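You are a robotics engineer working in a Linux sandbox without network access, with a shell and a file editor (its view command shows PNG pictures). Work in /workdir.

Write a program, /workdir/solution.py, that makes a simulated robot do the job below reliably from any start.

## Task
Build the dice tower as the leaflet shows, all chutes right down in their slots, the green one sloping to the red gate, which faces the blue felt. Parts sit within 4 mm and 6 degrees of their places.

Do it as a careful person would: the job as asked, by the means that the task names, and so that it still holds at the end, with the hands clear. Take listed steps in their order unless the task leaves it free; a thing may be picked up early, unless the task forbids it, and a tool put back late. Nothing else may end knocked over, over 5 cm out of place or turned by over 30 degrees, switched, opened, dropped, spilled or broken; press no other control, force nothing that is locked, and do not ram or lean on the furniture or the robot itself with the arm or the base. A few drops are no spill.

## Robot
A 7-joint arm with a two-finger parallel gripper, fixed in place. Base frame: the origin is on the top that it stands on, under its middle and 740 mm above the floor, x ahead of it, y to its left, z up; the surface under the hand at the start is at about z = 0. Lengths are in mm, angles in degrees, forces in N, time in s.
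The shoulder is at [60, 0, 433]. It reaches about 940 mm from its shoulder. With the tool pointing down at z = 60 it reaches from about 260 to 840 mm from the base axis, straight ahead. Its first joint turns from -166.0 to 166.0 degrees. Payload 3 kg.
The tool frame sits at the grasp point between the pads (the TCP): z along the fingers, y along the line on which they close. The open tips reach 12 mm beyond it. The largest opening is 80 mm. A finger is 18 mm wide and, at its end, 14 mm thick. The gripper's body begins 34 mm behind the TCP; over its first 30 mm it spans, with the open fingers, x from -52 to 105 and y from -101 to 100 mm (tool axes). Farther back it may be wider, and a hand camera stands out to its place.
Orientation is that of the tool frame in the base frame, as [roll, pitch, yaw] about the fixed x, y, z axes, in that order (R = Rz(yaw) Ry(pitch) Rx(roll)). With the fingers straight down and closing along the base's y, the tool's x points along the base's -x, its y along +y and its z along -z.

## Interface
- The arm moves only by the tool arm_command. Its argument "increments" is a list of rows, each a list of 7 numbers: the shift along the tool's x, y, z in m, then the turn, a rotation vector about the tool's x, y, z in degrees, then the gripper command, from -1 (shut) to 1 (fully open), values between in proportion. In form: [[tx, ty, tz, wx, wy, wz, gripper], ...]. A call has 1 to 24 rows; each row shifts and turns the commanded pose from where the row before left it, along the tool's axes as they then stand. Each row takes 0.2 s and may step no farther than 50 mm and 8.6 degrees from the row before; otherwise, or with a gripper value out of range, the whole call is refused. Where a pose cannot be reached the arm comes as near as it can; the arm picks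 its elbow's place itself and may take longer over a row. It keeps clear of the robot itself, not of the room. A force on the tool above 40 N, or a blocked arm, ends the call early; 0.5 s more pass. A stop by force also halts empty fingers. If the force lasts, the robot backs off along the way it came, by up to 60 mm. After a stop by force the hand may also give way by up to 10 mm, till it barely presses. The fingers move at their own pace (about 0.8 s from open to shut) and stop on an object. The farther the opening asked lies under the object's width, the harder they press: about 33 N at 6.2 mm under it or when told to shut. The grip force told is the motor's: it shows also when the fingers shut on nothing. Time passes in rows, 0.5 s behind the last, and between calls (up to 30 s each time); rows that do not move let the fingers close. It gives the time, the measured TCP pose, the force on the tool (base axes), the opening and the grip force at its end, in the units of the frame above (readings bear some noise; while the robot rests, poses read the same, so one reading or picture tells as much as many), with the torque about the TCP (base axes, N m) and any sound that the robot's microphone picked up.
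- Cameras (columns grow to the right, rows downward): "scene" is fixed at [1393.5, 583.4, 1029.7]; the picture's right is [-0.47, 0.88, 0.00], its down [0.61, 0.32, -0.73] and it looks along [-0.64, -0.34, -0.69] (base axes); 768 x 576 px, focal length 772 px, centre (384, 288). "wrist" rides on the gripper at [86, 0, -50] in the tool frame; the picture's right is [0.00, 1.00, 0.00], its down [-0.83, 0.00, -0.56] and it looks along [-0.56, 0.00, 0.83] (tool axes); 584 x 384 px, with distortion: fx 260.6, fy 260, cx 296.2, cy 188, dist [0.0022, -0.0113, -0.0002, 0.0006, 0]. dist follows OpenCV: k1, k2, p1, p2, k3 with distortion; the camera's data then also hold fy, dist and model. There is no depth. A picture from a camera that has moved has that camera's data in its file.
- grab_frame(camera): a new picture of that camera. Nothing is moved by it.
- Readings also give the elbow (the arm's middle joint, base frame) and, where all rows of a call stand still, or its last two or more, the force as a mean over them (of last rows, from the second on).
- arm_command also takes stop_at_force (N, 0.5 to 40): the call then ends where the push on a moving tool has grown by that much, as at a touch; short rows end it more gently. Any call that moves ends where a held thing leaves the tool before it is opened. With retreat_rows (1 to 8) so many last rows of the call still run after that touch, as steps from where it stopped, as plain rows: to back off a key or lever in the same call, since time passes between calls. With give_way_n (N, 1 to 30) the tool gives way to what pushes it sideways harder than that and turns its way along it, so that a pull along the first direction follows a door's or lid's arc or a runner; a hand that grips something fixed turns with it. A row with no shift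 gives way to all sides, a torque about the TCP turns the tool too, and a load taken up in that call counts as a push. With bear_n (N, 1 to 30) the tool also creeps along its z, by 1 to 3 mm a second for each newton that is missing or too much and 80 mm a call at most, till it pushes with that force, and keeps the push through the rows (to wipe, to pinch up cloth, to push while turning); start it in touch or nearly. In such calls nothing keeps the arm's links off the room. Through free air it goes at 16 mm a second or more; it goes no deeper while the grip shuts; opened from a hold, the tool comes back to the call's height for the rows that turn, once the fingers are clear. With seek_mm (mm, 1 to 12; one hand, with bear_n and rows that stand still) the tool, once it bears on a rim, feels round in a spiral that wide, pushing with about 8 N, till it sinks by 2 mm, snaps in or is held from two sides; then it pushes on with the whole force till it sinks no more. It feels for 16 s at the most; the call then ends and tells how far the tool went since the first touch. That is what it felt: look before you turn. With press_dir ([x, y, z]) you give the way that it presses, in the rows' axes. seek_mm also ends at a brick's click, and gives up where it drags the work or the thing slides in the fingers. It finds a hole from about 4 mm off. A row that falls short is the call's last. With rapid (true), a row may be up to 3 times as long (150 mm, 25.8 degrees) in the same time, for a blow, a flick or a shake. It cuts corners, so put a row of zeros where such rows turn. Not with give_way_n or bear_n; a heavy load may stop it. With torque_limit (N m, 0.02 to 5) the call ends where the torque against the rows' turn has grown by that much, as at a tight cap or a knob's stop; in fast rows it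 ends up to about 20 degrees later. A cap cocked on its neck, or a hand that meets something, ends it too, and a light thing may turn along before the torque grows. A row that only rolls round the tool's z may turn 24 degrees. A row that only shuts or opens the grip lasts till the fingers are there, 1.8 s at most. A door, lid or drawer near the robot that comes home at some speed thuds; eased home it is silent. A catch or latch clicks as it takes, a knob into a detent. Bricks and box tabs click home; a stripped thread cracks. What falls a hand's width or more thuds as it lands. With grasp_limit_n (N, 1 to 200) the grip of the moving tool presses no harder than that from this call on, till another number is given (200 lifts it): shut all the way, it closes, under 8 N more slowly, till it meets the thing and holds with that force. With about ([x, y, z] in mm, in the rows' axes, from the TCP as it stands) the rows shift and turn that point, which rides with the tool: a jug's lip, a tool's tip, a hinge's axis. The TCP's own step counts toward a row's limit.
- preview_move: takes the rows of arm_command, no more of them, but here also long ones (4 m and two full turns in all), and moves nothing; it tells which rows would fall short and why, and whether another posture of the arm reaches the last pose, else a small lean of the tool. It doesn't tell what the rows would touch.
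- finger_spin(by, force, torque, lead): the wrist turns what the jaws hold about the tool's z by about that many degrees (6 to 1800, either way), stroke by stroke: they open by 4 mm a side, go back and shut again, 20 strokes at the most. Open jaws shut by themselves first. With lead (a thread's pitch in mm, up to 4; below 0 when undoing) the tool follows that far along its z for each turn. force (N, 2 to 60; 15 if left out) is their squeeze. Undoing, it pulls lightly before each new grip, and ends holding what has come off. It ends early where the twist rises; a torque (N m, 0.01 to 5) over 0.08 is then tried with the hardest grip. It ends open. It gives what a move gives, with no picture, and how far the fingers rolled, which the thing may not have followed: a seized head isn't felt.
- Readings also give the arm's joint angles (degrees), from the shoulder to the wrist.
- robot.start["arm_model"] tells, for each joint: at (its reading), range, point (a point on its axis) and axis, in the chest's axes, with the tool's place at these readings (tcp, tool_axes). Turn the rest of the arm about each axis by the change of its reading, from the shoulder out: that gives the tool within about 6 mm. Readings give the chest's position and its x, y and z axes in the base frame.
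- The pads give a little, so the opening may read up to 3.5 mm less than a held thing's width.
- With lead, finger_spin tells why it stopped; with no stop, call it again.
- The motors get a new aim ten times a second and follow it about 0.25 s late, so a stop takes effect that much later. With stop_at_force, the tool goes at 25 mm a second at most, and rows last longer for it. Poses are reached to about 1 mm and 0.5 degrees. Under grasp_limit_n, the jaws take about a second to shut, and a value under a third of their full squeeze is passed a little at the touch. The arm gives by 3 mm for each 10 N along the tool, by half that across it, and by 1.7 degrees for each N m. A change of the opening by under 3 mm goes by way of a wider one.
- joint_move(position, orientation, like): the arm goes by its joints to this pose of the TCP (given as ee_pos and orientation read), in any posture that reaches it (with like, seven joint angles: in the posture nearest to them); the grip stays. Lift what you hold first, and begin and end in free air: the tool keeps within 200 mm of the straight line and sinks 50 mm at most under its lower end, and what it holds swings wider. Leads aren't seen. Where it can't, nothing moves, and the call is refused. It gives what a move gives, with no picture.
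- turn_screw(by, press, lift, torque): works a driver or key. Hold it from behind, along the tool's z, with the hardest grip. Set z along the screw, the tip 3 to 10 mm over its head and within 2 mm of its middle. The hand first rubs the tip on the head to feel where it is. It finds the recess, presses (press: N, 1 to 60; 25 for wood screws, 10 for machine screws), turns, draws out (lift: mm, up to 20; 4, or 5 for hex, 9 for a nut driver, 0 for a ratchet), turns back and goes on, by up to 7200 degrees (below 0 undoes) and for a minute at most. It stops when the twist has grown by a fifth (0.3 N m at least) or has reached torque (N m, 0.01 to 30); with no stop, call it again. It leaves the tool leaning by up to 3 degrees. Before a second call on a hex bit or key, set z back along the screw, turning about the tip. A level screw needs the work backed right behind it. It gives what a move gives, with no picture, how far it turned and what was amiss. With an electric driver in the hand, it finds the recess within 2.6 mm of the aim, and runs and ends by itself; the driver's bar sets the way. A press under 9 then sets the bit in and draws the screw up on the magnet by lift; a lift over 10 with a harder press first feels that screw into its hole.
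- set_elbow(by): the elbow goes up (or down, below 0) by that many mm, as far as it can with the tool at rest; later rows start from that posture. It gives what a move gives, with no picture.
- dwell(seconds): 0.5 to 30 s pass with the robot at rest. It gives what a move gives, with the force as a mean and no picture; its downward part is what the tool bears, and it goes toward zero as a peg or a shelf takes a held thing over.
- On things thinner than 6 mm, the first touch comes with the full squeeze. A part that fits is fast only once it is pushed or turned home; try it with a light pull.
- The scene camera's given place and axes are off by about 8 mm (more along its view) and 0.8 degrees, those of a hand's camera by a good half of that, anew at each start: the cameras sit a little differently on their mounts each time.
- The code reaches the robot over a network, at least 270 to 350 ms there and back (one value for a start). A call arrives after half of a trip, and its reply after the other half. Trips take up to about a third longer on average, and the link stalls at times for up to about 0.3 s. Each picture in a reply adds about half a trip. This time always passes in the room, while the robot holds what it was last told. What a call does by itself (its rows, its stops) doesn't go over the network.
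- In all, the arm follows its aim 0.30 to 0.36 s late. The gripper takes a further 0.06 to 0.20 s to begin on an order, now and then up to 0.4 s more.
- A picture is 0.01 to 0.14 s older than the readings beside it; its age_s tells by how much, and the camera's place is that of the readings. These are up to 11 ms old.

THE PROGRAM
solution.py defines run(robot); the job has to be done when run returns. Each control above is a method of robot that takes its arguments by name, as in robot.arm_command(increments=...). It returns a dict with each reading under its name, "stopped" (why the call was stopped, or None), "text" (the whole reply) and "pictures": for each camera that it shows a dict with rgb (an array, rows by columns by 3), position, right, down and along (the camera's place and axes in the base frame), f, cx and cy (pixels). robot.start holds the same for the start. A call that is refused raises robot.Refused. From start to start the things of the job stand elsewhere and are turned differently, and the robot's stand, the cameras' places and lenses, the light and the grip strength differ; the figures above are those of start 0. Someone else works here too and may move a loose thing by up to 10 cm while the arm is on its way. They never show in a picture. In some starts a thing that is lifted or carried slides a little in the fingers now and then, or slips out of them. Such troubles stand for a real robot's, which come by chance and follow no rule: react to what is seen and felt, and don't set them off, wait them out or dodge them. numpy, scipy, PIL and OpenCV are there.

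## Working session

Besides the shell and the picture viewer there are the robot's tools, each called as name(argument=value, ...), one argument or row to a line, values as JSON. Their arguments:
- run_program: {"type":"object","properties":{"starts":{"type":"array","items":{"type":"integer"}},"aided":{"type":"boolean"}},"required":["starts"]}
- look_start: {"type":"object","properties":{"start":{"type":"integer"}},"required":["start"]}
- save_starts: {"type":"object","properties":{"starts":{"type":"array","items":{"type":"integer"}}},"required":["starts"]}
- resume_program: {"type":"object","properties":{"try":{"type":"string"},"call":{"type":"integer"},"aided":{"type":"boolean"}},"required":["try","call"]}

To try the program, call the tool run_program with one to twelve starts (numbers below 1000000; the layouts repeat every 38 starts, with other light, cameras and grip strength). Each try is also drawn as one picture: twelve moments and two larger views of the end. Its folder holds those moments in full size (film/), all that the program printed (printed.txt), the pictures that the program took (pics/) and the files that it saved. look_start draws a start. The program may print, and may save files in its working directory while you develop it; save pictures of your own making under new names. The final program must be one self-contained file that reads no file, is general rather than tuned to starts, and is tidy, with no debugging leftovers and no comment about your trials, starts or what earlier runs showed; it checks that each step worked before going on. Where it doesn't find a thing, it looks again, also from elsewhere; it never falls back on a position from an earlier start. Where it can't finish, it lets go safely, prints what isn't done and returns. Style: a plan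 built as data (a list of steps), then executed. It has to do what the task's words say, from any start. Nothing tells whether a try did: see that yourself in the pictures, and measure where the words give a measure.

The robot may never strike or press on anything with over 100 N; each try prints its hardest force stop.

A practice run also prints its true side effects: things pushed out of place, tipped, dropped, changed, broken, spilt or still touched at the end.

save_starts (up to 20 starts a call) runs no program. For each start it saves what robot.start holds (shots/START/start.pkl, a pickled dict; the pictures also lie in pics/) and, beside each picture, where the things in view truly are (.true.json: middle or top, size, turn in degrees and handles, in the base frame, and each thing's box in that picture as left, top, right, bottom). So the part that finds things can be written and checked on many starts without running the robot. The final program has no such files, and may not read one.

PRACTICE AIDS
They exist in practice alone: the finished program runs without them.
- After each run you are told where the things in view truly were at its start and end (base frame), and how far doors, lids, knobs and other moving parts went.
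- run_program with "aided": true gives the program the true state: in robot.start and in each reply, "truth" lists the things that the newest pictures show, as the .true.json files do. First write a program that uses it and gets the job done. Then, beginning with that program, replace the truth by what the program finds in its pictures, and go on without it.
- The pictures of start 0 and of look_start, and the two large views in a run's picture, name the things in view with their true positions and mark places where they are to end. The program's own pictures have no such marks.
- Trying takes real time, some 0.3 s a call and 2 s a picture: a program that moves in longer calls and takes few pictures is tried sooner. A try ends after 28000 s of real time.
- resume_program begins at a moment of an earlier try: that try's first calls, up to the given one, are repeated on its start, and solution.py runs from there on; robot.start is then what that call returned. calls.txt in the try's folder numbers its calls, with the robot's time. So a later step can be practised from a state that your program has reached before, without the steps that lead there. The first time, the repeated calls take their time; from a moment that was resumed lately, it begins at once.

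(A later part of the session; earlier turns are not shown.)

run_program(
  starts=[180,181,182,183,184,185,186,187,188,189,190,191],
  aided=true,
)

```text
start 180: the program ran to its end; ended at 1165 s after 523 calls; force stops 0; side effects: none; picture: runs/048_start180/film.png
truly, at the start (base frame, mm): tower base middle [148.0, 514.0, 14.0], turned -68.0 degrees; long chute middle [191.0, 275.0, 42.0], turned 91.0 degrees; short chute middle [261.0, 276.0, 29.0], turned 91.0 degrees; short chute middle [331.0, 277.0, 29.0], turned 91.0 degrees; slotted side wall middle [333.0, 167.0, 95.0], turned 91.0 degrees; slotted side wall middle [263.0, 166.0, 95.0], turned -89.0 degrees; blue end wall middle [246.0, 777.0, 95.0], turned 87.0 degrees; red gate wall middle [315.0, 773.0, 95.0], turned 87.0 degrees; tower crown middle [340.0, 503.0, 15.0], turned 31.0 degrees; tower chute tray middle [267.0, 221.0, 13.0], turned 91.0 degrees
truly, at the end (base frame, mm): tower base middle [148.0, 512.0, 14.0], turned -56.0 degrees; long chute middle [116.0, 558.0, 58.0], turned 34.0 degrees; short chute middle [123.0, 548.0, 114.0], turned 34.0 degrees; short chute middle [111.0, 566.0, 155.0], turned -146.0 degrees; slotted side wall middle [143.0, 575.0, 96.0], turned -56.0 degrees; slotted side wall middle [92.0, 540.0, 96.0], turned -56.0 degrees; blue end wall middle [100.0, 583.0, 96.0], turned 34.0 degrees; red gate wall middle [134.0, 532.0, 96.0], turned -146.0 degrees; tower crown middle [117.0, 558.0, 188.0], turned 34.0 degrees; dice tower leaflet middle [-88.0, 515.0, 133.0], turned 87.0 degrees; tower wall tray middle [253.0, 832.0, 13.0], turned 86.0 degrees
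Trying to slide in the top chute: test drop.
Trying to stand the red gate wall: test drop.
The dice tower is built.

start 181: the program ran to its end; ended at 1335 s after 575 calls; force stops 0; side effects: none; picture: runs/048_start181/film.png
truly, at the start (base frame, mm): tower base middle [533.0, 64.0, 14.0], turned -112.0 degrees; long chute middle [308.0, -65.0, 42.0], turned 38.0 degrees; short chute middle [351.0, -120.0, 29.0], turned 38.0 degrees; short chute middle [394.0, -176.0, 29.0], turned 38.0 degrees; slotted side wall middle [307.0, -243.0, 95.0], turned 38.0 degrees; slotted side wall middle [264.0, -188.0, 95.0], turned -142.0 degrees; blue end wall middle [721.0, 291.0, 95.0], turned 36.0 degrees; red gate wall middle [762.0, 234.0, 95.0], turned 36.0 degrees; tower crown middle [773.0, 396.0, 23.0], turned 177.0 degrees; dice tower leaflet middle [325.0, 306.0, 133.0], turned 36.0 degrees
truly, at the end (base frame, mm): tower base middle [533.0, 64.0, 14.0], turned -112.0 degrees; long chute middle [555.0, 116.0, 58.0], turned -22.0 degrees; short chute middle [550.0, 105.0, 114.0], turned 158.0 degrees; short chute middle [558.0, 125.0, 155.0], turned 158.0 degrees; slotted side wall middle [583.0, 103.0, 96.0], turned -112.0 degrees; slotted side wall middle [526.0, 127.0, 96.0], turned -112.0 degrees; blue end wall middle [566.0, 143.0, 96.0], turned -22.0 degrees; red gate wall middle [542.0, 87.0, 96.0], turned 158.0 degrees; tower crown middle [555.0, 115.0, 188.0], turned 158.0 degrees; dice tower leaflet middle [325.0, 306.0, 133.0], turned 36.0 degrees; tower wall tray middle [769.0, 319.0, 13.0], turned 36.0 degrees; tower chute tray middle [312.0, -159.0, 13.0], turned 38.0 degrees
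Trying to slide in the green chute: test drop.
Trying to slide in the middle chute: test drop.
Trying to stand the red gate wall: the arm was stopped (the held thing left the tool; the commanded pose is now the measured one).
The dice tower is built.

start 182: the program ran to its end; ended at 1329 s after 591 calls; force stops 0; side effects: none; picture: runs/048_start182/film.png
truly, at the start (base frame, mm): tower base middle [464.0, 426.0, 14.0], turned 1.0 degrees; long chute middle [750.0, 241.0, 42.0], turned -174.0 degrees; short chute middle [742.0, 310.0, 29.0], turned -174.0 degrees; short chute middle [735.0, 380.0, 29.0], turned -174.0 degrees; slotted side wall middle [844.0, 392.0, 95.0], turned -174.0 degrees; slotted side wall middle [852.0, 323.0, 95.0], turned 6.0 degrees; blue end wall middle [228.0, 320.0, 95.0], turned 177.0 degrees; red gate wall middle [232.0, 390.0, 95.0], turned 177.0 degrees; tower crown middle [115.0, 352.0, 23.0], turned -171.0 degrees; dice tower leaflet middle [474.0, 21.0, 133.0], turned -169.0 degrees
truly, at the end (base frame, mm): tower base middle [506.0, 406.0, 14.0], turned -13.0 degrees; long chute middle [451.0, 418.0, 58.0], turned -103.0 degrees; short chute middle [463.0, 415.0, 114.0], turned 77.0 degrees; short chute middle [442.0, 421.0, 155.0], turned 77.0 degrees; slotted side wall middle [459.0, 448.0, 96.0], turned -13.0 degrees; slotted side wall middle [446.0, 388.0, 96.0], turned -13.0 degrees; blue end wall middle [422.0, 425.0, 96.0], turned 77.0 degrees; red gate wall middle [482.0, 411.0, 96.0], turned 77.0 degrees; tower crown middle [453.0, 418.0, 188.0], turned 167.0 degrees; tower wall tray middle [173.0, 328.0, 13.0], turned 177.0 degrees; tower chute tray middle [796.0,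 322.0, 13.0], turned -174.0 degrees; dice tower leaflet middle [474.0, 21.0, 133.0], turned -169.0 degrees
Trying to stand the second side wall: test drop.
Trying to slide in the middle chute: test drop.
Trying to slide in the top chute: the arm was stopped (the held thing left the tool; the commanded pose is now the measured one).
The dice tower is built.

start 183: the program ran to its end; ended at 1219 s after 560 calls; force stops 0; side effects: none; picture: runs/048_start183/film.png
truly, at the start (base frame, mm): tower base middle [481.0, 261.0, 14.0], turned -122.0 degrees; long chute middle [694.0, 199.0, 42.0], turned -173.0 degrees; short chute middle [685.0, 269.0, 29.0], turned -173.0 degrees; short chute middle [677.0, 338.0, 29.0], turned -173.0 degrees; slotted side wall middle [786.0, 352.0, 95.0], turned -173.0 degrees; slotted side wall middle [795.0, 283.0, 95.0], turned 7.0 degrees; blue end wall middle [129.0, 268.0, 95.0], turned 169.0 degrees; red gate wall middle [143.0, 336.0, 95.0], turned 169.0 degrees; tower crown middle [21.0, 314.0, 23.0], turned -179.0 degrees; dice tower leaflet middle [432.0, -39.0, 133.0], turned 178.0 degrees
truly, at the end (base frame, mm): tower base middle [482.0, 261.0, 14.0], turned -109.0 degrees; long chute middle [500.0, 315.0, 58.0], turned 161.0 degrees; short chute middle [496.0, 303.0, 114.0], turned 161.0 degrees; short chute middle [503.0, 324.0, 155.0], turned 161.0 degrees; slotted side wall middle [528.0, 304.0, 96.0], turned -109.0 degrees; slotted side wall middle [471.0, 324.0, 96.0], turned -109.0 degrees; blue end wall middle [510.0, 342.0, 96.0], turned 161.0 degrees; red gate wall middle [490.0, 284.0, 96.0], turned 161.0 degrees; tower crown middle [500.0, 314.0, 188.0], turned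 71.0 degrees; tower chute tray middle [739.0, 283.0, 13.0], turned -173.0 degrees; dice tower leaflet middle [432.0, -39.0, 133.0], turned 178.0 degrees
Trying to stand the second side wall: the arm was stopped (the held thing left the tool; the commanded pose is now the measured one).
Trying to slide in the top chute: the second yellow chute has moved.
Trying to slide in the top chute: the fingers met something at the second yellow chute.
Trying to slide in the top chute: test drop.
Trying to put on the crown: test drop.
The dice tower is built.

start 184: the program ran to its end; ended at 916 s after 434 calls; force stops 0; side effects: none; picture: runs/048_start184/film.png
truly, at the start (base frame, mm): tower base middle [566.0, 137.0, 14.0], turned -52.0 degrees; long chute middle [344.0, -1.0, 42.0], turned 40.0 degrees; short chute middle [389.0, -55.0, 29.0], turned 40.0 degrees; short chute middle [434.0, -109.0, 29.0], turned 40.0 degrees; slotted side wall middle [349.0, -179.0, 95.0], turned 40.0 degrees; slotted side wall middle [304.0, -125.0, 95.0], turned -140.0 degrees; blue end wall middle [717.0, 322.0, 95.0], turned 58.0 degrees; red gate wall middle [776.0, 285.0, 95.0], turned 58.0 degrees; tower crown middle [780.0, 436.0, 23.0], turned 147.0 degrees; dice tower leaflet middle [318.0, 367.0, 133.0], turned 42.0 degrees; tower wall tray middle [751.0, 366.0, 13.0], turned 58.0 degrees
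truly, at the end (base frame, mm): tower base middle [566.0, 137.0, 14.0], turned -52.0 degrees; long chute middle [531.0, 181.0, 58.0], turned 38.0 degrees; short chute middle [540.0, 173.0, 114.0], turned -142.0 degrees; short chute middle [525.0, 188.0, 155.0], turned -142.0 degrees; slotted side wall middle [557.0, 200.0, 96.0], turned -52.0 degrees; slotted side wall middle [508.0, 161.0, 96.0], turned -52.0 degrees; blue end wall middle [514.0, 205.0, 96.0], turned 38.0 degrees; red gate wall middle [551.0, 156.0, 96.0], turned 38.0 degrees; tower crown middle [533.0, 181.0, 188.0], turned 38.0 degrees; dice tower leaflet middle [318.0, 367.0, 133.0], turned 42.0 degrees; tower wall tray middle [751.0, 366.0, 13.0], turned 58.0 degrees; tower chute tray middle [351.0, -95.0, 13.0], turned 39.0 degrees
Trying to slide in the middle chute: test drop.
Trying to put on the crown: test drop.
The dice tower is built.

start 185: the program ran to its end; ended at 1407 s after 611 calls; force stops 0; side effects: none; picture: runs/048_start185/film.png
truly, at the start (base frame, mm): tower base middle [467.0, 178.0, 14.0], turned -149.0 degrees; long chute middle [315.0, 39.0, 42.0], turned 43.0 degrees; short chute middle [363.0, -12.0, 29.0], turned 43.0 degrees; short chute middle [410.0, -63.0, 29.0], turned 43.0 degrees; slotted side wall middle [330.0, -138.0, 95.0], turned 43.0 degrees; slotted side wall middle [282.0, -87.0, 95.0], turned -137.0 degrees; blue end wall middle [752.0, 368.0, 95.0], turned 36.0 degrees; red gate wall middle [792.0, 311.0, 95.0], turned 36.0 degrees; tower crown middle [766.0, 463.0, 23.0], turned -41.0 degrees; dice tower leaflet middle [372.0, 410.0, 133.0], turned 45.0 degrees
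truly, at the end (base frame, mm): tower base middle [517.0, 133.0, 14.0], turned -128.0 degrees; short chute middle [544.0, 168.0, 114.0], turned -38.0 degrees; short chute middle [557.0, 185.0, 155.0], turned 142.0 degrees; slotted side wall middle [575.0, 157.0, 96.0], turned -128.0 degrees; slotted side wall middle [527.0, 195.0, 96.0], turned -128.0 degrees; blue end wall middle [570.0, 200.0, 96.0], turned -38.0 degrees; red gate wall middle [532.0, 152.0, 96.0], turned -38.0 degrees; tower crown middle [551.0, 176.0, 188.0], turned 52.0 degrees; dice tower leaflet middle [372.0, 410.0, 133.0], turned 45.0 degrees; tower chute tray middle [327.0, -55.0, 13.0], turned 43.0 degrees; tower wall tray middle [803.0, 394.0, 13.0], turned 36.0 degrees
Trying to set the base to hand: the base has moved.
Trying to stand the red gate wall: test drop.
Trying to stand the red gate wall: the arm was stopped (the held thing left the tool; the commanded pose is now the measured one).
Trying to stand the red gate wall: the arm was stopped (the held thing left the tool; the commanded pose is now the measured one).
Trying to stand the blue wall: test drop.
The dice tower is built.

start 186: the program ran to its end; ended at 1140 s after 523 calls; force stops 1, the hardest at 40 N; side effects: none; picture: runs/048_start186/film.png
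truly, at the start (base frame, mm): tower base middle [466.0, 388.0, 14.0], turned 147.0 degrees; long chute middle [756.0, 232.0, 42.0], turned -164.0 degrees; short chute middle [738.0, 299.0, 29.0], turned -164.0 degrees; short chute middle [719.0, 367.0, 29.0], turned -164.0 degrees; slotted side wall middle [825.0, 397.0, 95.0], turned -164.0 degrees; slotted side wall middle [844.0, 329.0, 95.0], turned 16.0 degrees; blue end wall middle [227.0, 339.0, 95.0], turned -170.0 degrees; red gate wall middle [215.0, 408.0, 95.0], turned -170.0 degrees; tower crown middle [109.0, 344.0, 23.0], turned -158.0 degrees; tower wall tray middle [172.0, 335.0, 13.0], turned -170.0 degrees; dice tower leaflet middle [498.0, 10.0, 133.0], turned -169.0 degrees
truly, at the end (base frame, mm): tower base middle [466.0, 388.0, 14.0], turned 147.0 degrees; long chute middle [513.0, 357.0, 58.0], turned -123.0 degrees; short chute middle [504.0, 365.0, 114.0], turned -123.0 degrees; short chute middle [521.0, 353.0, 155.0], turned 57.0 degrees; slotted side wall middle [495.0, 332.0, 96.0], turned 147.0 degrees; slotted side wall middle [529.0, 384.0, 96.0], turned 147.0 degrees; blue end wall middle [538.0, 341.0, 96.0], turned -123.0 degrees; red gate wall middle [486.0, 375.0, 96.0], turned -123.0 degrees; tower crown middle [512.0, 359.0, 188.0], turned 147.0 degrees; tower chute tray middle [789.0, 319.0, 13.0], turned -164.0 degrees; dice tower leaflet middle [498.0, 10.0, 133.0], turned -169.0 degrees; tower wall tray middle [172.0, 335.0, 13.0], turned -170.0 degrees
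Trying to slide in the green chute: test drop.
Trying to slide in the top chute: test drop.
The dice tower is built.

start 187: the program ran to its end; ended at 819 s after 391 calls; force stops 0; side effects: none; picture: runs/048_start187/film.png
truly, at the start (base frame, mm): tower base middle [279.0, 421.0, 14.0], turned 90.0 degrees; long chute middle [263.0, 165.0, 42.0], turned 101.0 degrees; short chute middle [332.0, 178.0, 29.0], turned 101.0 degrees; short chute middle [401.0, 191.0, 29.0], turned 101.0 degrees; slotted side wall middle [421.0, 83.0, 95.0], turned 101.0 degrees; slotted side wall middle [353.0, 70.0, 95.0], turned -79.0 degrees; blue end wall middle [346.0, 704.0, 95.0], turned 99.0 degrees; red gate wall middle [415.0, 715.0, 95.0], turned 99.0 degrees; tower crown middle [330.0, 793.0, 23.0], turned -86.0 degrees; dice tower leaflet middle [12.0, 458.0, 133.0], turned 95.0 degrees
truly, at the end (base frame, mm): tower base middle [279.0, 421.0, 14.0], turned 90.0 degrees; long chute middle [279.0, 365.0, 58.0], turned 0.0 degrees; short chute middle [279.0, 377.0, 114.0], turned -180.0 degrees; short chute middle [280.0, 355.0, 155.0], turned 0.0 degrees; slotted side wall middle [248.0, 366.0, 96.0], turned 90.0 degrees; slotted side wall middle [310.0, 366.0, 96.0], turned 91.0 degrees; blue end wall middle [279.0, 335.0, 96.0], turned 0.0 degrees; red gate wall middle [279.0, 397.0, 96.0], turned 1.0 degrees; tower crown middle [279.0, 366.0, 188.0], turned 1.0 degrees; tower chute tray middle [347.0, 125.0, 13.0], turned 101.0 degrees; dice tower leaflet middle [12.0, 458.0, 133.0], turned 95.0 degrees
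Trying to stand the first side wall: test drop.
Trying to stand the red gate wall: test drop.
The dice tower is built.

start 188: the program ran to its end; ended at 1179 s after 544 calls; force stops 0; side effects: none; picture: runs/048_start188/film.png
truly, at the start (base frame, mm): tower base middle [517.0, 200.0, 14.0], turned -139.0 degrees; long chute middle [322.0, 7.0, 42.0], turned 30.0 degrees; short chute middle [357.0, -54.0, 29.0], turned 30.0 degrees; short chute middle [392.0, -114.0, 29.0], turned 30.0 degrees; slotted side wall middle [296.0, -169.0, 95.0], turned 30.0 degrees; slotted side wall middle [261.0, -109.0, 95.0], turned -150.0 degrees; blue end wall middle [713.0, 327.0, 95.0], turned 40.0 degrees; red gate wall middle [758.0, 273.0, 95.0], turned 40.0 degrees; tower crown middle [759.0, 428.0, 23.0], turned 14.0 degrees; dice tower leaflet middle [321.0, 353.0, 133.0], turned 40.0 degrees
truly, at the end (base frame, mm): tower base middle [502.0, 184.0, 14.0], turned -126.0 degrees; long chute middle [535.0, 229.0, 58.0], turned 144.0 degrees; short chute middle [528.0, 220.0, 114.0], turned -36.0 degrees; short chute middle [541.0, 237.0, 155.0], turned 144.0 degrees; slotted side wall middle [559.0, 210.0, 96.0], turned -126.0 degrees; slotted side wall middle [509.0, 247.0, 96.0], turned -126.0 degrees; blue end wall middle [553.0, 253.0, 96.0], turned 144.0 degrees; red gate wall middle [516.0, 204.0, 96.0], turned -36.0 degrees; tower crown middle [534.0, 229.0, 188.0], turned -36.0 degrees; dice tower leaflet middle [321.0, 353.0, 133.0], turned 40.0 degrees; tower wall tray middle [758.0, 358.0, 13.0], turned 40.0 degrees; tower chute tray middle [313.0, -88.0, 13.0], turned 30.0 degrees
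Trying to stand the second side wall: test drop.
Trying to stand the second side wall: the arm was stopped (stopped in row 7: the held thing left the tool; the commanded pose is now the measured one).
Trying to slide in the top chute: the second yellow chute has slipped out.
Trying to slide in the top chute: the arm was stopped (the held thing left the tool; the commanded pose is now the measured one).
Trying to stand the blue wall: test drop.
The dice tower is built.

start 189: the program ran to its end; ended at 1294 s after 580 calls; force stops 1, the hardest at 40 N; side effects: none; picture: runs/048_start189/film.png
truly, at the start (base frame, mm): tower base middle [545.0, 116.0, 14.0], turned 79.0 degrees; long chute middle [334.0, -15.0, 42.0], turned 45.0 degrees; short chute middle [383.0, -65.0, 29.0], turned 45.0 degrees; short chute middle [432.0, -115.0, 29.0], turned 45.0 degrees; slotted side wall middle [354.0, -192.0, 95.0], turned 45.0 degrees; slotted side wall middle [305.0, -142.0, 95.0], turned -135.0 degrees; blue end wall middle [716.0, 338.0, 95.0], turned 47.0 degrees; red gate wall middle [767.0, 291.0, 95.0], turned 47.0 degrees; tower crown middle [785.0, 422.0, 23.0], turned 41.0 degrees; dice tower leaflet middle [310.0, 335.0, 133.0], turned 49.0 degrees; tower wall tray middle [757.0, 375.0, 13.0], turned 47.0 degrees
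truly, at the end (base frame, mm): tower base middle [544.0, 116.0, 14.0], turned 79.0 degrees; short chute middle [532.0, 51.0, 155.0], turned -11.0 degrees; slotted side wall middle [504.0, 68.0, 96.0], turned 79.0 degrees; slotted side wall middle [564.0, 56.0, 96.0], turned 79.0 degrees; blue end wall middle [528.0, 31.0, 96.0], turned -11.0 degrees; red gate wall middle [540.0, 92.0, 96.0], turned -11.0 degrees; tower crown middle [534.0, 61.0, 188.0], turned 169.0 degrees; tower chute tray middle [350.0, -110.0, 13.0], turned 44.0 degrees; dice tower leaflet middle [310.0, 335.0, 133.0], turned 49.0 degrees
Trying to slide in the middle chute: test drop.
Trying to slide in the middle chute: the arm was stopped (the held thing left the tool; the commanded pose is now the measured one).
Trying to slide in the top chute: test drop.
Trying to slide in the top chute: the arm was stopped (the held thing left the tool; the commanded pose is now the measured one).
Trying to slide in the top chute: the arm was stopped (stopped in row 6: the held thing left the tool; the commanded pose is now the measured one).
The dice tower is built.

start 190: the program ran to its end; ended at 1016 s after 461 calls; force stops 0; side effects: none; picture: runs/048_start190/film.png
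truly, at the start (base frame, mm): tower base middle [548.0, 135.0, 14.0], turned -145.0 degrees; long chute middle [311.0, 9.0, 42.0], turned 43.0 degrees; short chute middle [359.0, -43.0, 29.0], turned 43.0 degrees; short chute middle [406.0, -94.0, 29.0], turned 43.0 degrees; slotted side wall middle [326.0, -169.0, 95.0], turned 43.0 degrees; slotted side wall middle [278.0, -117.0, 95.0], turned -137.0 degrees; blue end wall middle [725.0, 281.0, 95.0], turned 52.0 degrees; red gate wall middle [779.0, 238.0, 95.0], turned 52.0 degrees; tower crown middle [844.0, 325.0, 23.0], turned 73.0 degrees; dice tower leaflet middle [306.0, 338.0, 133.0], turned 55.0 degrees; tower chute tray middle [322.0, -84.0, 13.0], turned 43.0 degrees
truly, at the end (base frame, mm): tower base middle [548.0, 135.0, 14.0], turned -119.0 degrees; long chute middle [575.0, 184.0, 58.0], turned -29.0 degrees; short chute middle [569.0, 174.0, 114.0], turned 151.0 degrees; short chute middle [579.0, 192.0, 155.0], turned 151.0 degrees; slotted side wall middle [601.0, 168.0, 96.0], turned -119.0 degrees; slotted side wall middle [547.0, 198.0, 96.0], turned -119.0 degrees; blue end wall middle [589.0, 210.0, 96.0], turned -29.0 degrees; red gate wall middle [559.0, 156.0, 96.0], turned -29.0 degrees; tower crown middle [575.0, 182.0, 188.0], turned -29.0 degrees; dice tower leaflet middle [306.0, 338.0, 133.0], turned 55.0 degrees; tower wall tray middle [763.0, 321.0, 13.0], turned 52.0 degrees; tower chute tray middle [321.0, -85.0, 13.0], turned 43.0 degrees
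Trying to stand the first side wall: test drop.
Trying to slide in the green chute: test drop.
The dice tower is built.

start 191: the program ran to its end; ended at 1130 s after 508 calls; force stops 1, the hardest at 40 N; side effects: none; picture: runs/048_start191/film.png
truly, at the start (base frame, mm): tower base middle [442.0, 276.0, 14.0], turned 122.0 degrees; long chute middle [744.0, 234.0, 42.0], turned -161.0 degrees; short chute middle [721.0, 301.0, 29.0], turned -161.0 degrees; short chute middle [698.0, 367.0, 29.0], turned -161.0 degrees; slotted side wall middle [802.0, 403.0, 95.0], turned -161.0 degrees; slotted side wall middle [825.0, 337.0, 95.0], turned 19.0 degrees; blue end wall middle [210.0, 357.0, 95.0], turned -176.0 degrees; red gate wall middle [206.0, 427.0, 95.0], turned -176.0 degrees; tower crown middle [88.0, 369.0, 23.0], turned 121.0 degrees; dice tower leaflet middle [491.0, 15.0, 133.0], turned -178.0 degrees
truly, at the end (base frame, mm): tower base middle [440.0, 276.0, 14.0], turned 135.0 degrees; long chute middle [480.0, 236.0, 58.0], turned -135.0 degrees; short chute middle [472.0, 245.0, 114.0], turned -135.0 degrees; short chute middle [487.0, 230.0, 155.0], turned 45.0 degrees; slotted side wall middle [457.0, 215.0, 96.0], turned 135.0 degrees; blue end wall middle [501.0, 215.0, 96.0], turned 45.0 degrees; red gate wall middle [458.0, 259.0, 96.0], turned -135.0 degrees; tower crown middle [479.0, 236.0, 188.0], turned 45.0 degrees; dice tower leaflet middle [491.0, 15.0, 133.0], turned -178.0 degrees; tower chute tray middle [772.0, 320.0, 13.0], turned -160.0 degrees; tower wall tray middle [155.0, 358.0, 13.0], turned -176.0 degrees
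Trying to stand the first side wall: test drop.
Trying to slide in the top chute: test drop.
The dice tower is built.
```

```bash
cd /workdir && cp final_v14.py solution.py; for n in 186 189 191; do echo "=== $n"; grep -n "STOP" runs/048_start$n/trace.txt | python3 -c "
import sys,re,numpy as np
for l in sys.stdin:
    m=re.findall(r'\[([-\d. ]+)\]',l)
    f=np.array(m[1].split(),float)
    if np.linalg.norm(f)>14 or '40' in l[:95].split('STOP')[1]: print(l.strip()[:200])
"; grep -i "40 N\|40\.[0-9] N" runs/048_start$n/stops.txt | cut -c1-300; done; for n in 181 182 183 185 188 189; do echo "== $n"; grep "closed\|held thing\|put down\|TROUBLE\|inspect\|NOTE\| drag" runs/048_start$n/trace.txt | grep -B2 "held thing left\|slipped" | grep -v TROUBLE | cut -c1-130; done
```

```text
=== 186
74:[55] STOP arm_command stopped in row 24: the force on the tool changed by as much  [-0.40 0.10 0.40] [0.03 0.00 0.00]
803:[520] STOP arm_command stopped in row 19: the force on the tool changed by as much  [-0.40 -0.50 0.20] [-0.06 -0.01 0.01]
stops so far: 1, the hardest at 40 N
stopped in row 19: the force on the tool passed its limit at 40 N (the readings are from after the stop); the commanded pose is now the measured one
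stops so far: 1, the hardest at 40 N
stops so far: 1, the hardest at 40 N
stops so far: 1, the hardest at 40 N
stops so far: 1, the hardest at 40 N
stops so far: 1, the hardest at 40 N
stops so far: 1, the hardest at 40 N
stops so far: 1, the hardest at 40 N
=== 189
148:[122] STOP arm_command stopped in row 24: the force on the tool changed by as much  [-0.40 -1.30 0.20] [-0.01 -0.01 0.03]
432:[264] STOP arm_command stopped in row 24: the force on the tool changed by as much  [0.40 0.30 -0.20] [-0.02 0.01 0.00]
804:[446] STOP arm_command stopped in row 22: the force on the tool changed by as much  [-0.40 0.60 0.90] [0.00 -0.01 0.01]
stops so far: 1, the hardest at 40 N
stopped in row 1: the force on the tool passed its limit at 40 N (the readings are from after the stop); the commanded pose is now the measured one
stops so far: 1, the hardest at 40 N
stops so far: 1, the hardest at 40 N
stops so far: 1, the hardest at 40 N
stops so far: 1, the hardest at 40 N
stops so far: 1, the hardest at 40 N
stops so far: 1, the hardest at 40 N
stops so far: 1, the hardest at 40 N
=== 191
209:[97] STOP arm_command stopped in row 18: the force on the tool changed by as much  [0.40 0.60 0.60] [-0.02 -0.01 0.03]
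629:[371] STOP arm_command stopped in row 24: the force on the tool changed by as much  [-0.40 -0.30 0.40] [0.03 0.01 -0.02]
671:[408] STOP arm_command stopped in row 10: the force on the tool changed by as much  [-0.40 -0.30 0.30] [-0.01 0.01 -0.01]
784:[505] STOP arm_command stopped in row 17: the force on the tool changed by as much  [0.40 0.30 0.20] [-0.02 0.00 -0.01]
stops so far: 1, the hardest at 40 N
stopped in row 5: the force on the tool passed its limit at 40 N (the readings are from after the stop); the commanded pose is now the measured one
stops so far: 1, the hardest at 40 N
stops so far: 1, the hardest at 40 N
stops so far: 1, the hardest at 40 N
stops so far: 1, the hardest at 40 N
stops so far: 1, the hardest at 40 N
stops so far: 1, the hardest at 40 N
stops so far: 1, the hardest at 40 N
stops so far: 1, the hardest at 40 N
stops so far: 1, the hardest at 40 N
stops so far: 1, the hardest at 40 N
stops so far: 1, the hardest at 40 N
stops so far: 1, the hardest at 40 N
stops so far: 1, the hardest at 40 N
stops so far: 1, the hardest at 40 N
stops so far: 1, the hardest at 40 N
stops so far: 1, the hardest at 40 N
stops so far: 1, the hardest at 40 N
stops so far: 1, the hardest at 40 N
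stops so far: 1, the hardest at 40 N
stops so far: 1, the hardest at 40 N
stops so far: 1, the hardest at 40 N
stops so far: 1, the hardest at 40 N
stops so far: 1, the hardest at 40 N
stops so far: 1, the hardest at 40 N
== 181
[340] closed 4.40
[374] closed 4.90
[380] STOP joint_move the held thing left the tool; the commanded pose is now the  [-0.30 0.90 0.40] [0.01 0.03 -0.03]
== 182
[336] closed 4.80
[370] closed 4.60
[377] STOP joint_move the held thing left the tool; the commanded pose is now the  [0.40 -0.40 0.60] [0.05 0.01 -0.01]
== 183
[54] closed 4.70
[86] closed 4.70
[93] STOP joint_move the held thing left the tool; the commanded pose is now the  [0.10 1.00 -0.20] [-0.01 -0.01 0.00]
== 185
[271] inspect 0.82 [684.36  46.35   2.52] [-0.  1.  0.] 0.99
[282] closed 64.70
[288] STOP joint_move the held thing left the tool; the commanded pose is now the  [0.20 0.60 0.30] [0.00 0.04 0.02]
--
[338] inspect 0.78 [358.67 -23.82  22.73] [ 0. -1.  0.] 0.99
[349] closed 65.10
[355] STOP joint_move the held thing left the tool; the commanded pose is now the  [0.00 0.50 0.80] [0.01 0.02 -0.01]
== 188
[119] inspect 0.78 [426.17  77.39  22.87] [-0.21  0.96  0.2 ] 0.94
[129] closed 55.00
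[131] STOP arm_command stopped in row 7: the held thing left the tool; the commande [0.00 -0.40 -0.60] [0.02 0.04 0.01]
--
[268] NOTE hop refused 3
[296] closed 4.50
[300] NOTE recover False
[302] STOP joint_move the held thing left the tool; the commanded pose is now the  [0.00 0.50 0.50] [-0.02 -0.01 0.01]
== 189
[172] inspect 0.82 [556.96 154.69  10.61] [ 0.02 -1.    0.01] 0.88
[184] closed 39.70
[189] STOP joint_move the held thing left the tool; the commanded pose is now the  [0.90 -0.30 0.90] [-0.04 0.00 0.00]
--
[340] inspect 0.80 [ 452.64 -113.4    21.88] [ 0.01 -1.   -0.  ] 0.89
[350] closed 72.80
[355] STOP joint_move the held thing left the tool; the commanded pose is now the  [0.70 -0.50 0.10] [0.02 0.00 0.02]
--
[366] inspect 0.82 [ 433.33 -109.49   21.9 ] [-0. -1. -0.] 0.92
[376] closed 72.80
[379] STOP arm_command stopped in row 6: the held thing left the tool; the commande [-0.30 0.50 0.00] [0.02 0.04 -0.01]
```

```bash
cd /workdir && for n in 186 189 191; do echo "=== $n"; grep -v " fit " runs/048_start$n/trace.txt | grep -B9 -A5 "passed its lim" | cut -c1-190; done; for n in 185 188 189; do echo "== $n"; grep -v " fit " runs/048_start$n/trace.txt | grep -B11 "STOP.*held thing left" | grep "grip \|closed\|in hand\|TRUTH\|STOP\|touched\|hop" | cut -c1-170; done
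```

```text
=== 186
[369] pic 80 wrist
[370]   hop [ 33.1  23.7  -3.8 146.7   5.5   9.2  49.4] [446.9 204.8 118.3] 79.90 820.00
[372] pic 81 wrist
[372] seek second yellow chute 1.00 [474.27 192.41   3.43]
[372] inspect 0.79 [474.2  192.86   1.29] [-0.01  1.   -0.02] 1.00
[372] grip second yellow chute [  0.    11.89  31.26 -46.72  46.72  80.93] 74.00 0.08 [ 77.65  52.67 -29.73 147.02  18.36 -23.2   63.  ]
[373]   hop [ 62.6  31.1 -32.3 157.1  10.2 -15.8  49.3] [453.6 128.4 122.9] 79.90 841.20
[374]   hop [ 76.1  52.  -27.5 146.6  23.  -23.3  58.3] [441.7 204.3  51.3] 79.90 843.00
[377] pic 82 wrist
[379] STOP arm_command stopped in row 19: the force on the tool passed its limit at [-1.70 -0.50 4.50] [-0.20 0.08 -0.10]
[379] touched [-1.28  0.21  1.75]
[382] closed 72.60
[383] pic 83 wrist
[383] in hand [0.18 0.26 1.86 0.11 0.2  0.01]
[386] pic 84 wrist
=== 189
[420] pic 93 wrist
[421]   hop [ 12.2  15.6 -16.3 158.7  31.4   7.2  61.6] [416.9 -76.8 137.9] 80.00 968.60
[423] pic 94 wrist
[423] seek second yellow chute 0.90 [ 414.68 -107.61   23.41]
[423] inspect 0.80 [ 414.15 -107.62   21.95] [-0.01 -1.   -0.01] 0.90
[423] grip second yellow chute [ -0.   -11.53  29.3   52.44  52.44 -78.48] 74.00 -0.02 [ 45.98  41.49 -36.38 150.52  29.57   7.65  91.  ]
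[424]   hop [ 33.5  11.2 -53.6 169.7  12.9   6.   67.7] [ 325.6 -157.   154.2] 80.00 989.10
[425]   hop [ 46.2  41.6 -36.4 150.5  30.5   7.7  90. ] [421.3 -82.4  74.8] 80.00 991.10
[428] pic 95 wrist
[433] STOP arm_command stopped in row 1: the force on the tool passed its limit at  [0.60 1.00 1.10] [-0.02 -0.04 -0.01]
[435] closed 72.70
[436] pic 96 wrist
[436] in hand [ 0.04 -0.27  1.16  0.08 -0.24 -0.22]
[439] pic 97 wrist
[439]   TRUTH held short chute err(tool) [-0.45 -0.3   0.12] tilt 90 est 90.90 yaw -17.00 est -16.51
=== 191
[73] pic 20 wrist
[74]   hop [ 52.7  32.   -9.6 128.4  13.1  20.2  43.4] [460.2 350.7 119.7] 0.00 141.00
[76] pic 21 wrist
[76] seek first side wall 0.88 [488.01 344.24   5.5 ]
[76] inspect 0.84 [486.66 343.5    2.35] [-0.02 -1.    0.  ] 0.88
[76] drag [486.66 343.5    2.35] [50.  0.  0.] 0 0 1.00
[78]   hop [ 51.9  30.4 -11.5 124.1  13.5  26.1  46.2] [493.4 354.2 150.9] 0.00 166.90
[79]   hop [ 48.1  44.5  -7.  120.2  17.8  16.3  46.1] [486.9 343.3  47.5] 0.00 168.50
[81] STOP arm_command stopped in row 18: the force on the tool changed by as much  [0.80 0.60 1.10] [-0.02 0.01 0.02]
[82] STOP arm_command stopped in row 5: the force on the tool passed its limit at  [0.00 -0.30 1.30] [0.02 0.00 0.00]
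[84]   hop [33.9 56.2  2.6 76.8 -2.2 76.4  1. ] [564.  362.9 115.6] 0.00 181.10
[86] pic 22 wrist
[87]   hop [ 21.8  37.6  10.3 117.3 -12.4  26.  -74.7] [548.8 318.3 117.7] 0.00 186.10
[89] pic 23 wrist
[90]   hop [ 42.4  35.6  -3.9 120.9   4.5  23.1  49.2] [509.6 350.1 117.1] 0.00 192.40
== 185
[271] grip red wall None None -inf None
[271] grip red wall [  0.    10.07  93.64 -63.73  63.73  72.67] 66.00 0.12 [ -22.54   60.02   30.02   92.08  -38.38   46.77 -157.  ]
[272]   hop [ 10.8  36.9  -7.9 108.6   3.   33.3  56.8] [694.3  29.4 164.7] 0.10 591.80
[273]   hop [ -22.6   60.1   30.2   92.   -38.8   47.1 -156.7] [696.8  47.4  57.6] 0.10 598.00
[282] closed 64.70
[283] in hand [-0.25  0.24  0.7   0.   -0.26  0.14]
[286]   TRUTH held red gate wall err(tool) [ 1.24 -0.7  -0.28] tilt 90 est 90.62 yaw 93.00 est 92.88
[287]   hop [ -59.2   42.1   49.3  122.     2.7   50.4 -131.4] [567.   -5.5 179.7] 55.90 626.40
[288] STOP joint_move the held thing left the tool; the commanded pose is now the  [0.20 0.60 0.30] [0.00 0.04 0.02]
[338] grip red wall [ -0.   -11.45 150.03  29.36 -29.36  86.48] 66.00 0.18 [-22.89  44.11  -1.15 119.51  22.49  67.66   7.  ]
[339]   hop [-27.   20.8  14.8 140.1   6.2  60.  -32.1] [388.5 -36.2 155.2] 75.10 784.10
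[340]   hop [-23.1  44.2  -0.9 119.4  22.3  67.7   7.4] [422.6 -98.7  61.4] 75.10 786.20
[349] closed 65.10
[350] in hand [ 0.32  0.34  1.03  0.06 -0.01  0.3 ]
[353]   TRUTH held red gate wall err(tool) [ 0.06  1.17 -0.04] tilt 90 est 89.80 yaw 40.00 est -139.56
[354]   hop [ -9.2  16.1  -0.9 147.9  21.9  59.1  21.5] [347.5  -2.6 158. ] 65.10 811.80
[355] STOP joint_move the held thing left the tool; the commanded pose is now the  [0.00 0.50 0.80] [0.01 0.02 -0.01]
== 188
[119] grip second side wall [  0.     3.46 103.   -46.72  46.72  80.93] 56.00 0.38 [ 64.95  40.07 -26.68 155.2   26.76 -11.19 103.  ]
[120]   hop [ 54.1  15.3 -29.9 159.7  13.1   7.2  88.4] [414.3 108.4 146.9] 0.00 257.80
[121]   hop [ 65.   39.8 -27.6 155.4  23.5 -10.7 105.5] [413.2 105.6  71.5] 0.00 259.70
[126] STOP arm_command stopped in row 18: the force on the tool changed by as much  [0.90 0.70 0.70] [0.02 -0.03 0.01]
[126] touched [-0.01  1.88  4.25]
[129] closed 55.00
[130] in hand [ 0.46 -1.28  6.5   0.47 -0.02  0.1 ]
[131] STOP arm_command stopped in row 7: the held thing left the tool; the commande [0.00 -0.40 -0.60] [0.02 0.04 0.01]
[289]   hop [-11.    9.   -3.4 156.8  35.2  17.3 -95.1] [ 421.7 -108.9  168.1] 0.00 641.90
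[290]   hop [-14.8  27.5   4.9 155.   43.6  -3.4 -84. ] [ 393.3 -117.7   81.6] 0.00 643.60
[296] closed 4.50
[297] in hand [-0.52  0.63 -0.33 -0.17 -0.   -0.07]
[300]   TRUTH held short chute err(tool) [-1.22  0.3  55.31] tilt 0 est 0.15 yaw 30.00 est 30.18
[302] STOP joint_move the held thing left the tool; the commanded pose is now the  [0.00 0.50 0.50] [-0.02 -0.01 0.01]
== 189
[172] grip first yellow chute None None -inf None
[172] grip first yellow chute [ -1.84 -11.89  20.5   87.75  23.51  23.51] 41.90 0.40 [ 54.96  45.67 -29.86 126.71 -34.29  14.76 -57.  ]
[173]   hop [ 39.   23.4 -16.5 134.9  14.7  23.1  73. ] [535.7 176.9 164.2] 0.00 365.60
[174]   hop [ 58.5  20.5 -33.8 134.3 -36.4  31.  -64.7] [546.7 171.9 211.9] 0.00 370.20
[175]   hop [ 54.8  45.6 -29.7 126.6 -34.4  14.8 -57. ] [547.3 172.1  61.9] 0.00 372.10
[184] closed 39.70
[185] in hand [-2.04  0.33 -0.27 -0.43  0.12 -0.25]
[188]   TRUTH held short chute err(tool) [-0.79  0.04 -0.25] tilt 90 est 89.68 yaw -56.00 est 123.43
[189] STOP joint_move the held thing left the tool; the commanded pose is now the  [0.90 -0.30 0.90] [-0.04 0.00 0.00]
[340] grip second yellow chute [ -0.   -11.89  19.22  46.72  46.72 -80.93] 74.00 0.27 [ 53.1   50.72 -38.7  147.17  37.23   1.77  75.  ]
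[341]   hop [ 16.2  10.  -25.6 156.3  14.8  14.9  43. ] [445.5 -89.3 175.6] 0.10 766.20
[342]   hop [ 52.6  50.4 -38.7 147.3  35.4   1.7  76.2] [452.3 -92.1  72.7] 0.10 768.50
[347] STOP arm_command stopped in row 19: the force on the tool changed by as much  [0.60 -0.50 0.50] [-0.03 0.04 -0.02]
[347] touched [-0.15  0.38  1.2 ]
[350] closed 72.80
[351] in hand [ 0.56 -0.3   0.8  -0.28 -0.26 -0.04]
[354]   TRUTH held short chute err(tool) [-0.92 -0.89 -0.69] tilt 90 est 90.74 yaw 1.00 est 0.93
[355] STOP joint_move the held thing left the tool; the commanded pose is now the  [0.70 -0.50 0.10] [0.02 0.00 0.02]
[366] grip second yellow chute [ -0.   -11.89  19.22  46.72  46.72 -80.93] 74.00 0.06 [ 55.6   50.07 -41.13 147.84  32.81   8.39  87.  ]
[367]   hop [ 36.9  14.5 -55.9 165.9  12.9   9.4  67.3] [ 344.1 -167.   156.7] 0.10 838.80
[368]   hop [ 55.3  49.8 -41.2 147.9  31.6   8.5  87.7] [436.8 -88.   72.9] 0.10 841.00
[373] STOP arm_command stopped in row 19: the force on the tool changed by as much  [1.10 0.10 0.50] [-0.04 0.01 0.02]
[373] touched [0.12 1.18 1.31]
[376] closed 72.80
[377] in hand [-0.19 -0.57  1.37  0.16 -0.13  0.24]
[379] STOP arm_command stopped in row 6: the held thing left the tool; the commande [-0.30 0.50 0.00] [0.02 0.04 -0.01]
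```

```bash
cd /workdir && python3 final.py && cp solution.py final_v16.py && rm -rf src_v16 && cp -r src src_v16 && wc -l solution.py && grep -n -i -E "trace|pickle|open\(|truth|debug|start [0-9]|trial" solution.py | head -20; python3 -c "import ast;ast.parse(open('solution.py').read())"; python3 -m pyflakes solution.py 2>/dev/null | head
```

```text
2354 lines; longest 131
2354 solution.py
929:    trials = [Thing(thing.name, thing.shape, pose, thing.held) for pose in poses]
930:    fits = [[fit(pictures, trial, others, doubt, pivot) for doubt in doubts][-1] for trial in trials]
933:    return trials[np.argmax(qualities)].pose, max(qualities)
```

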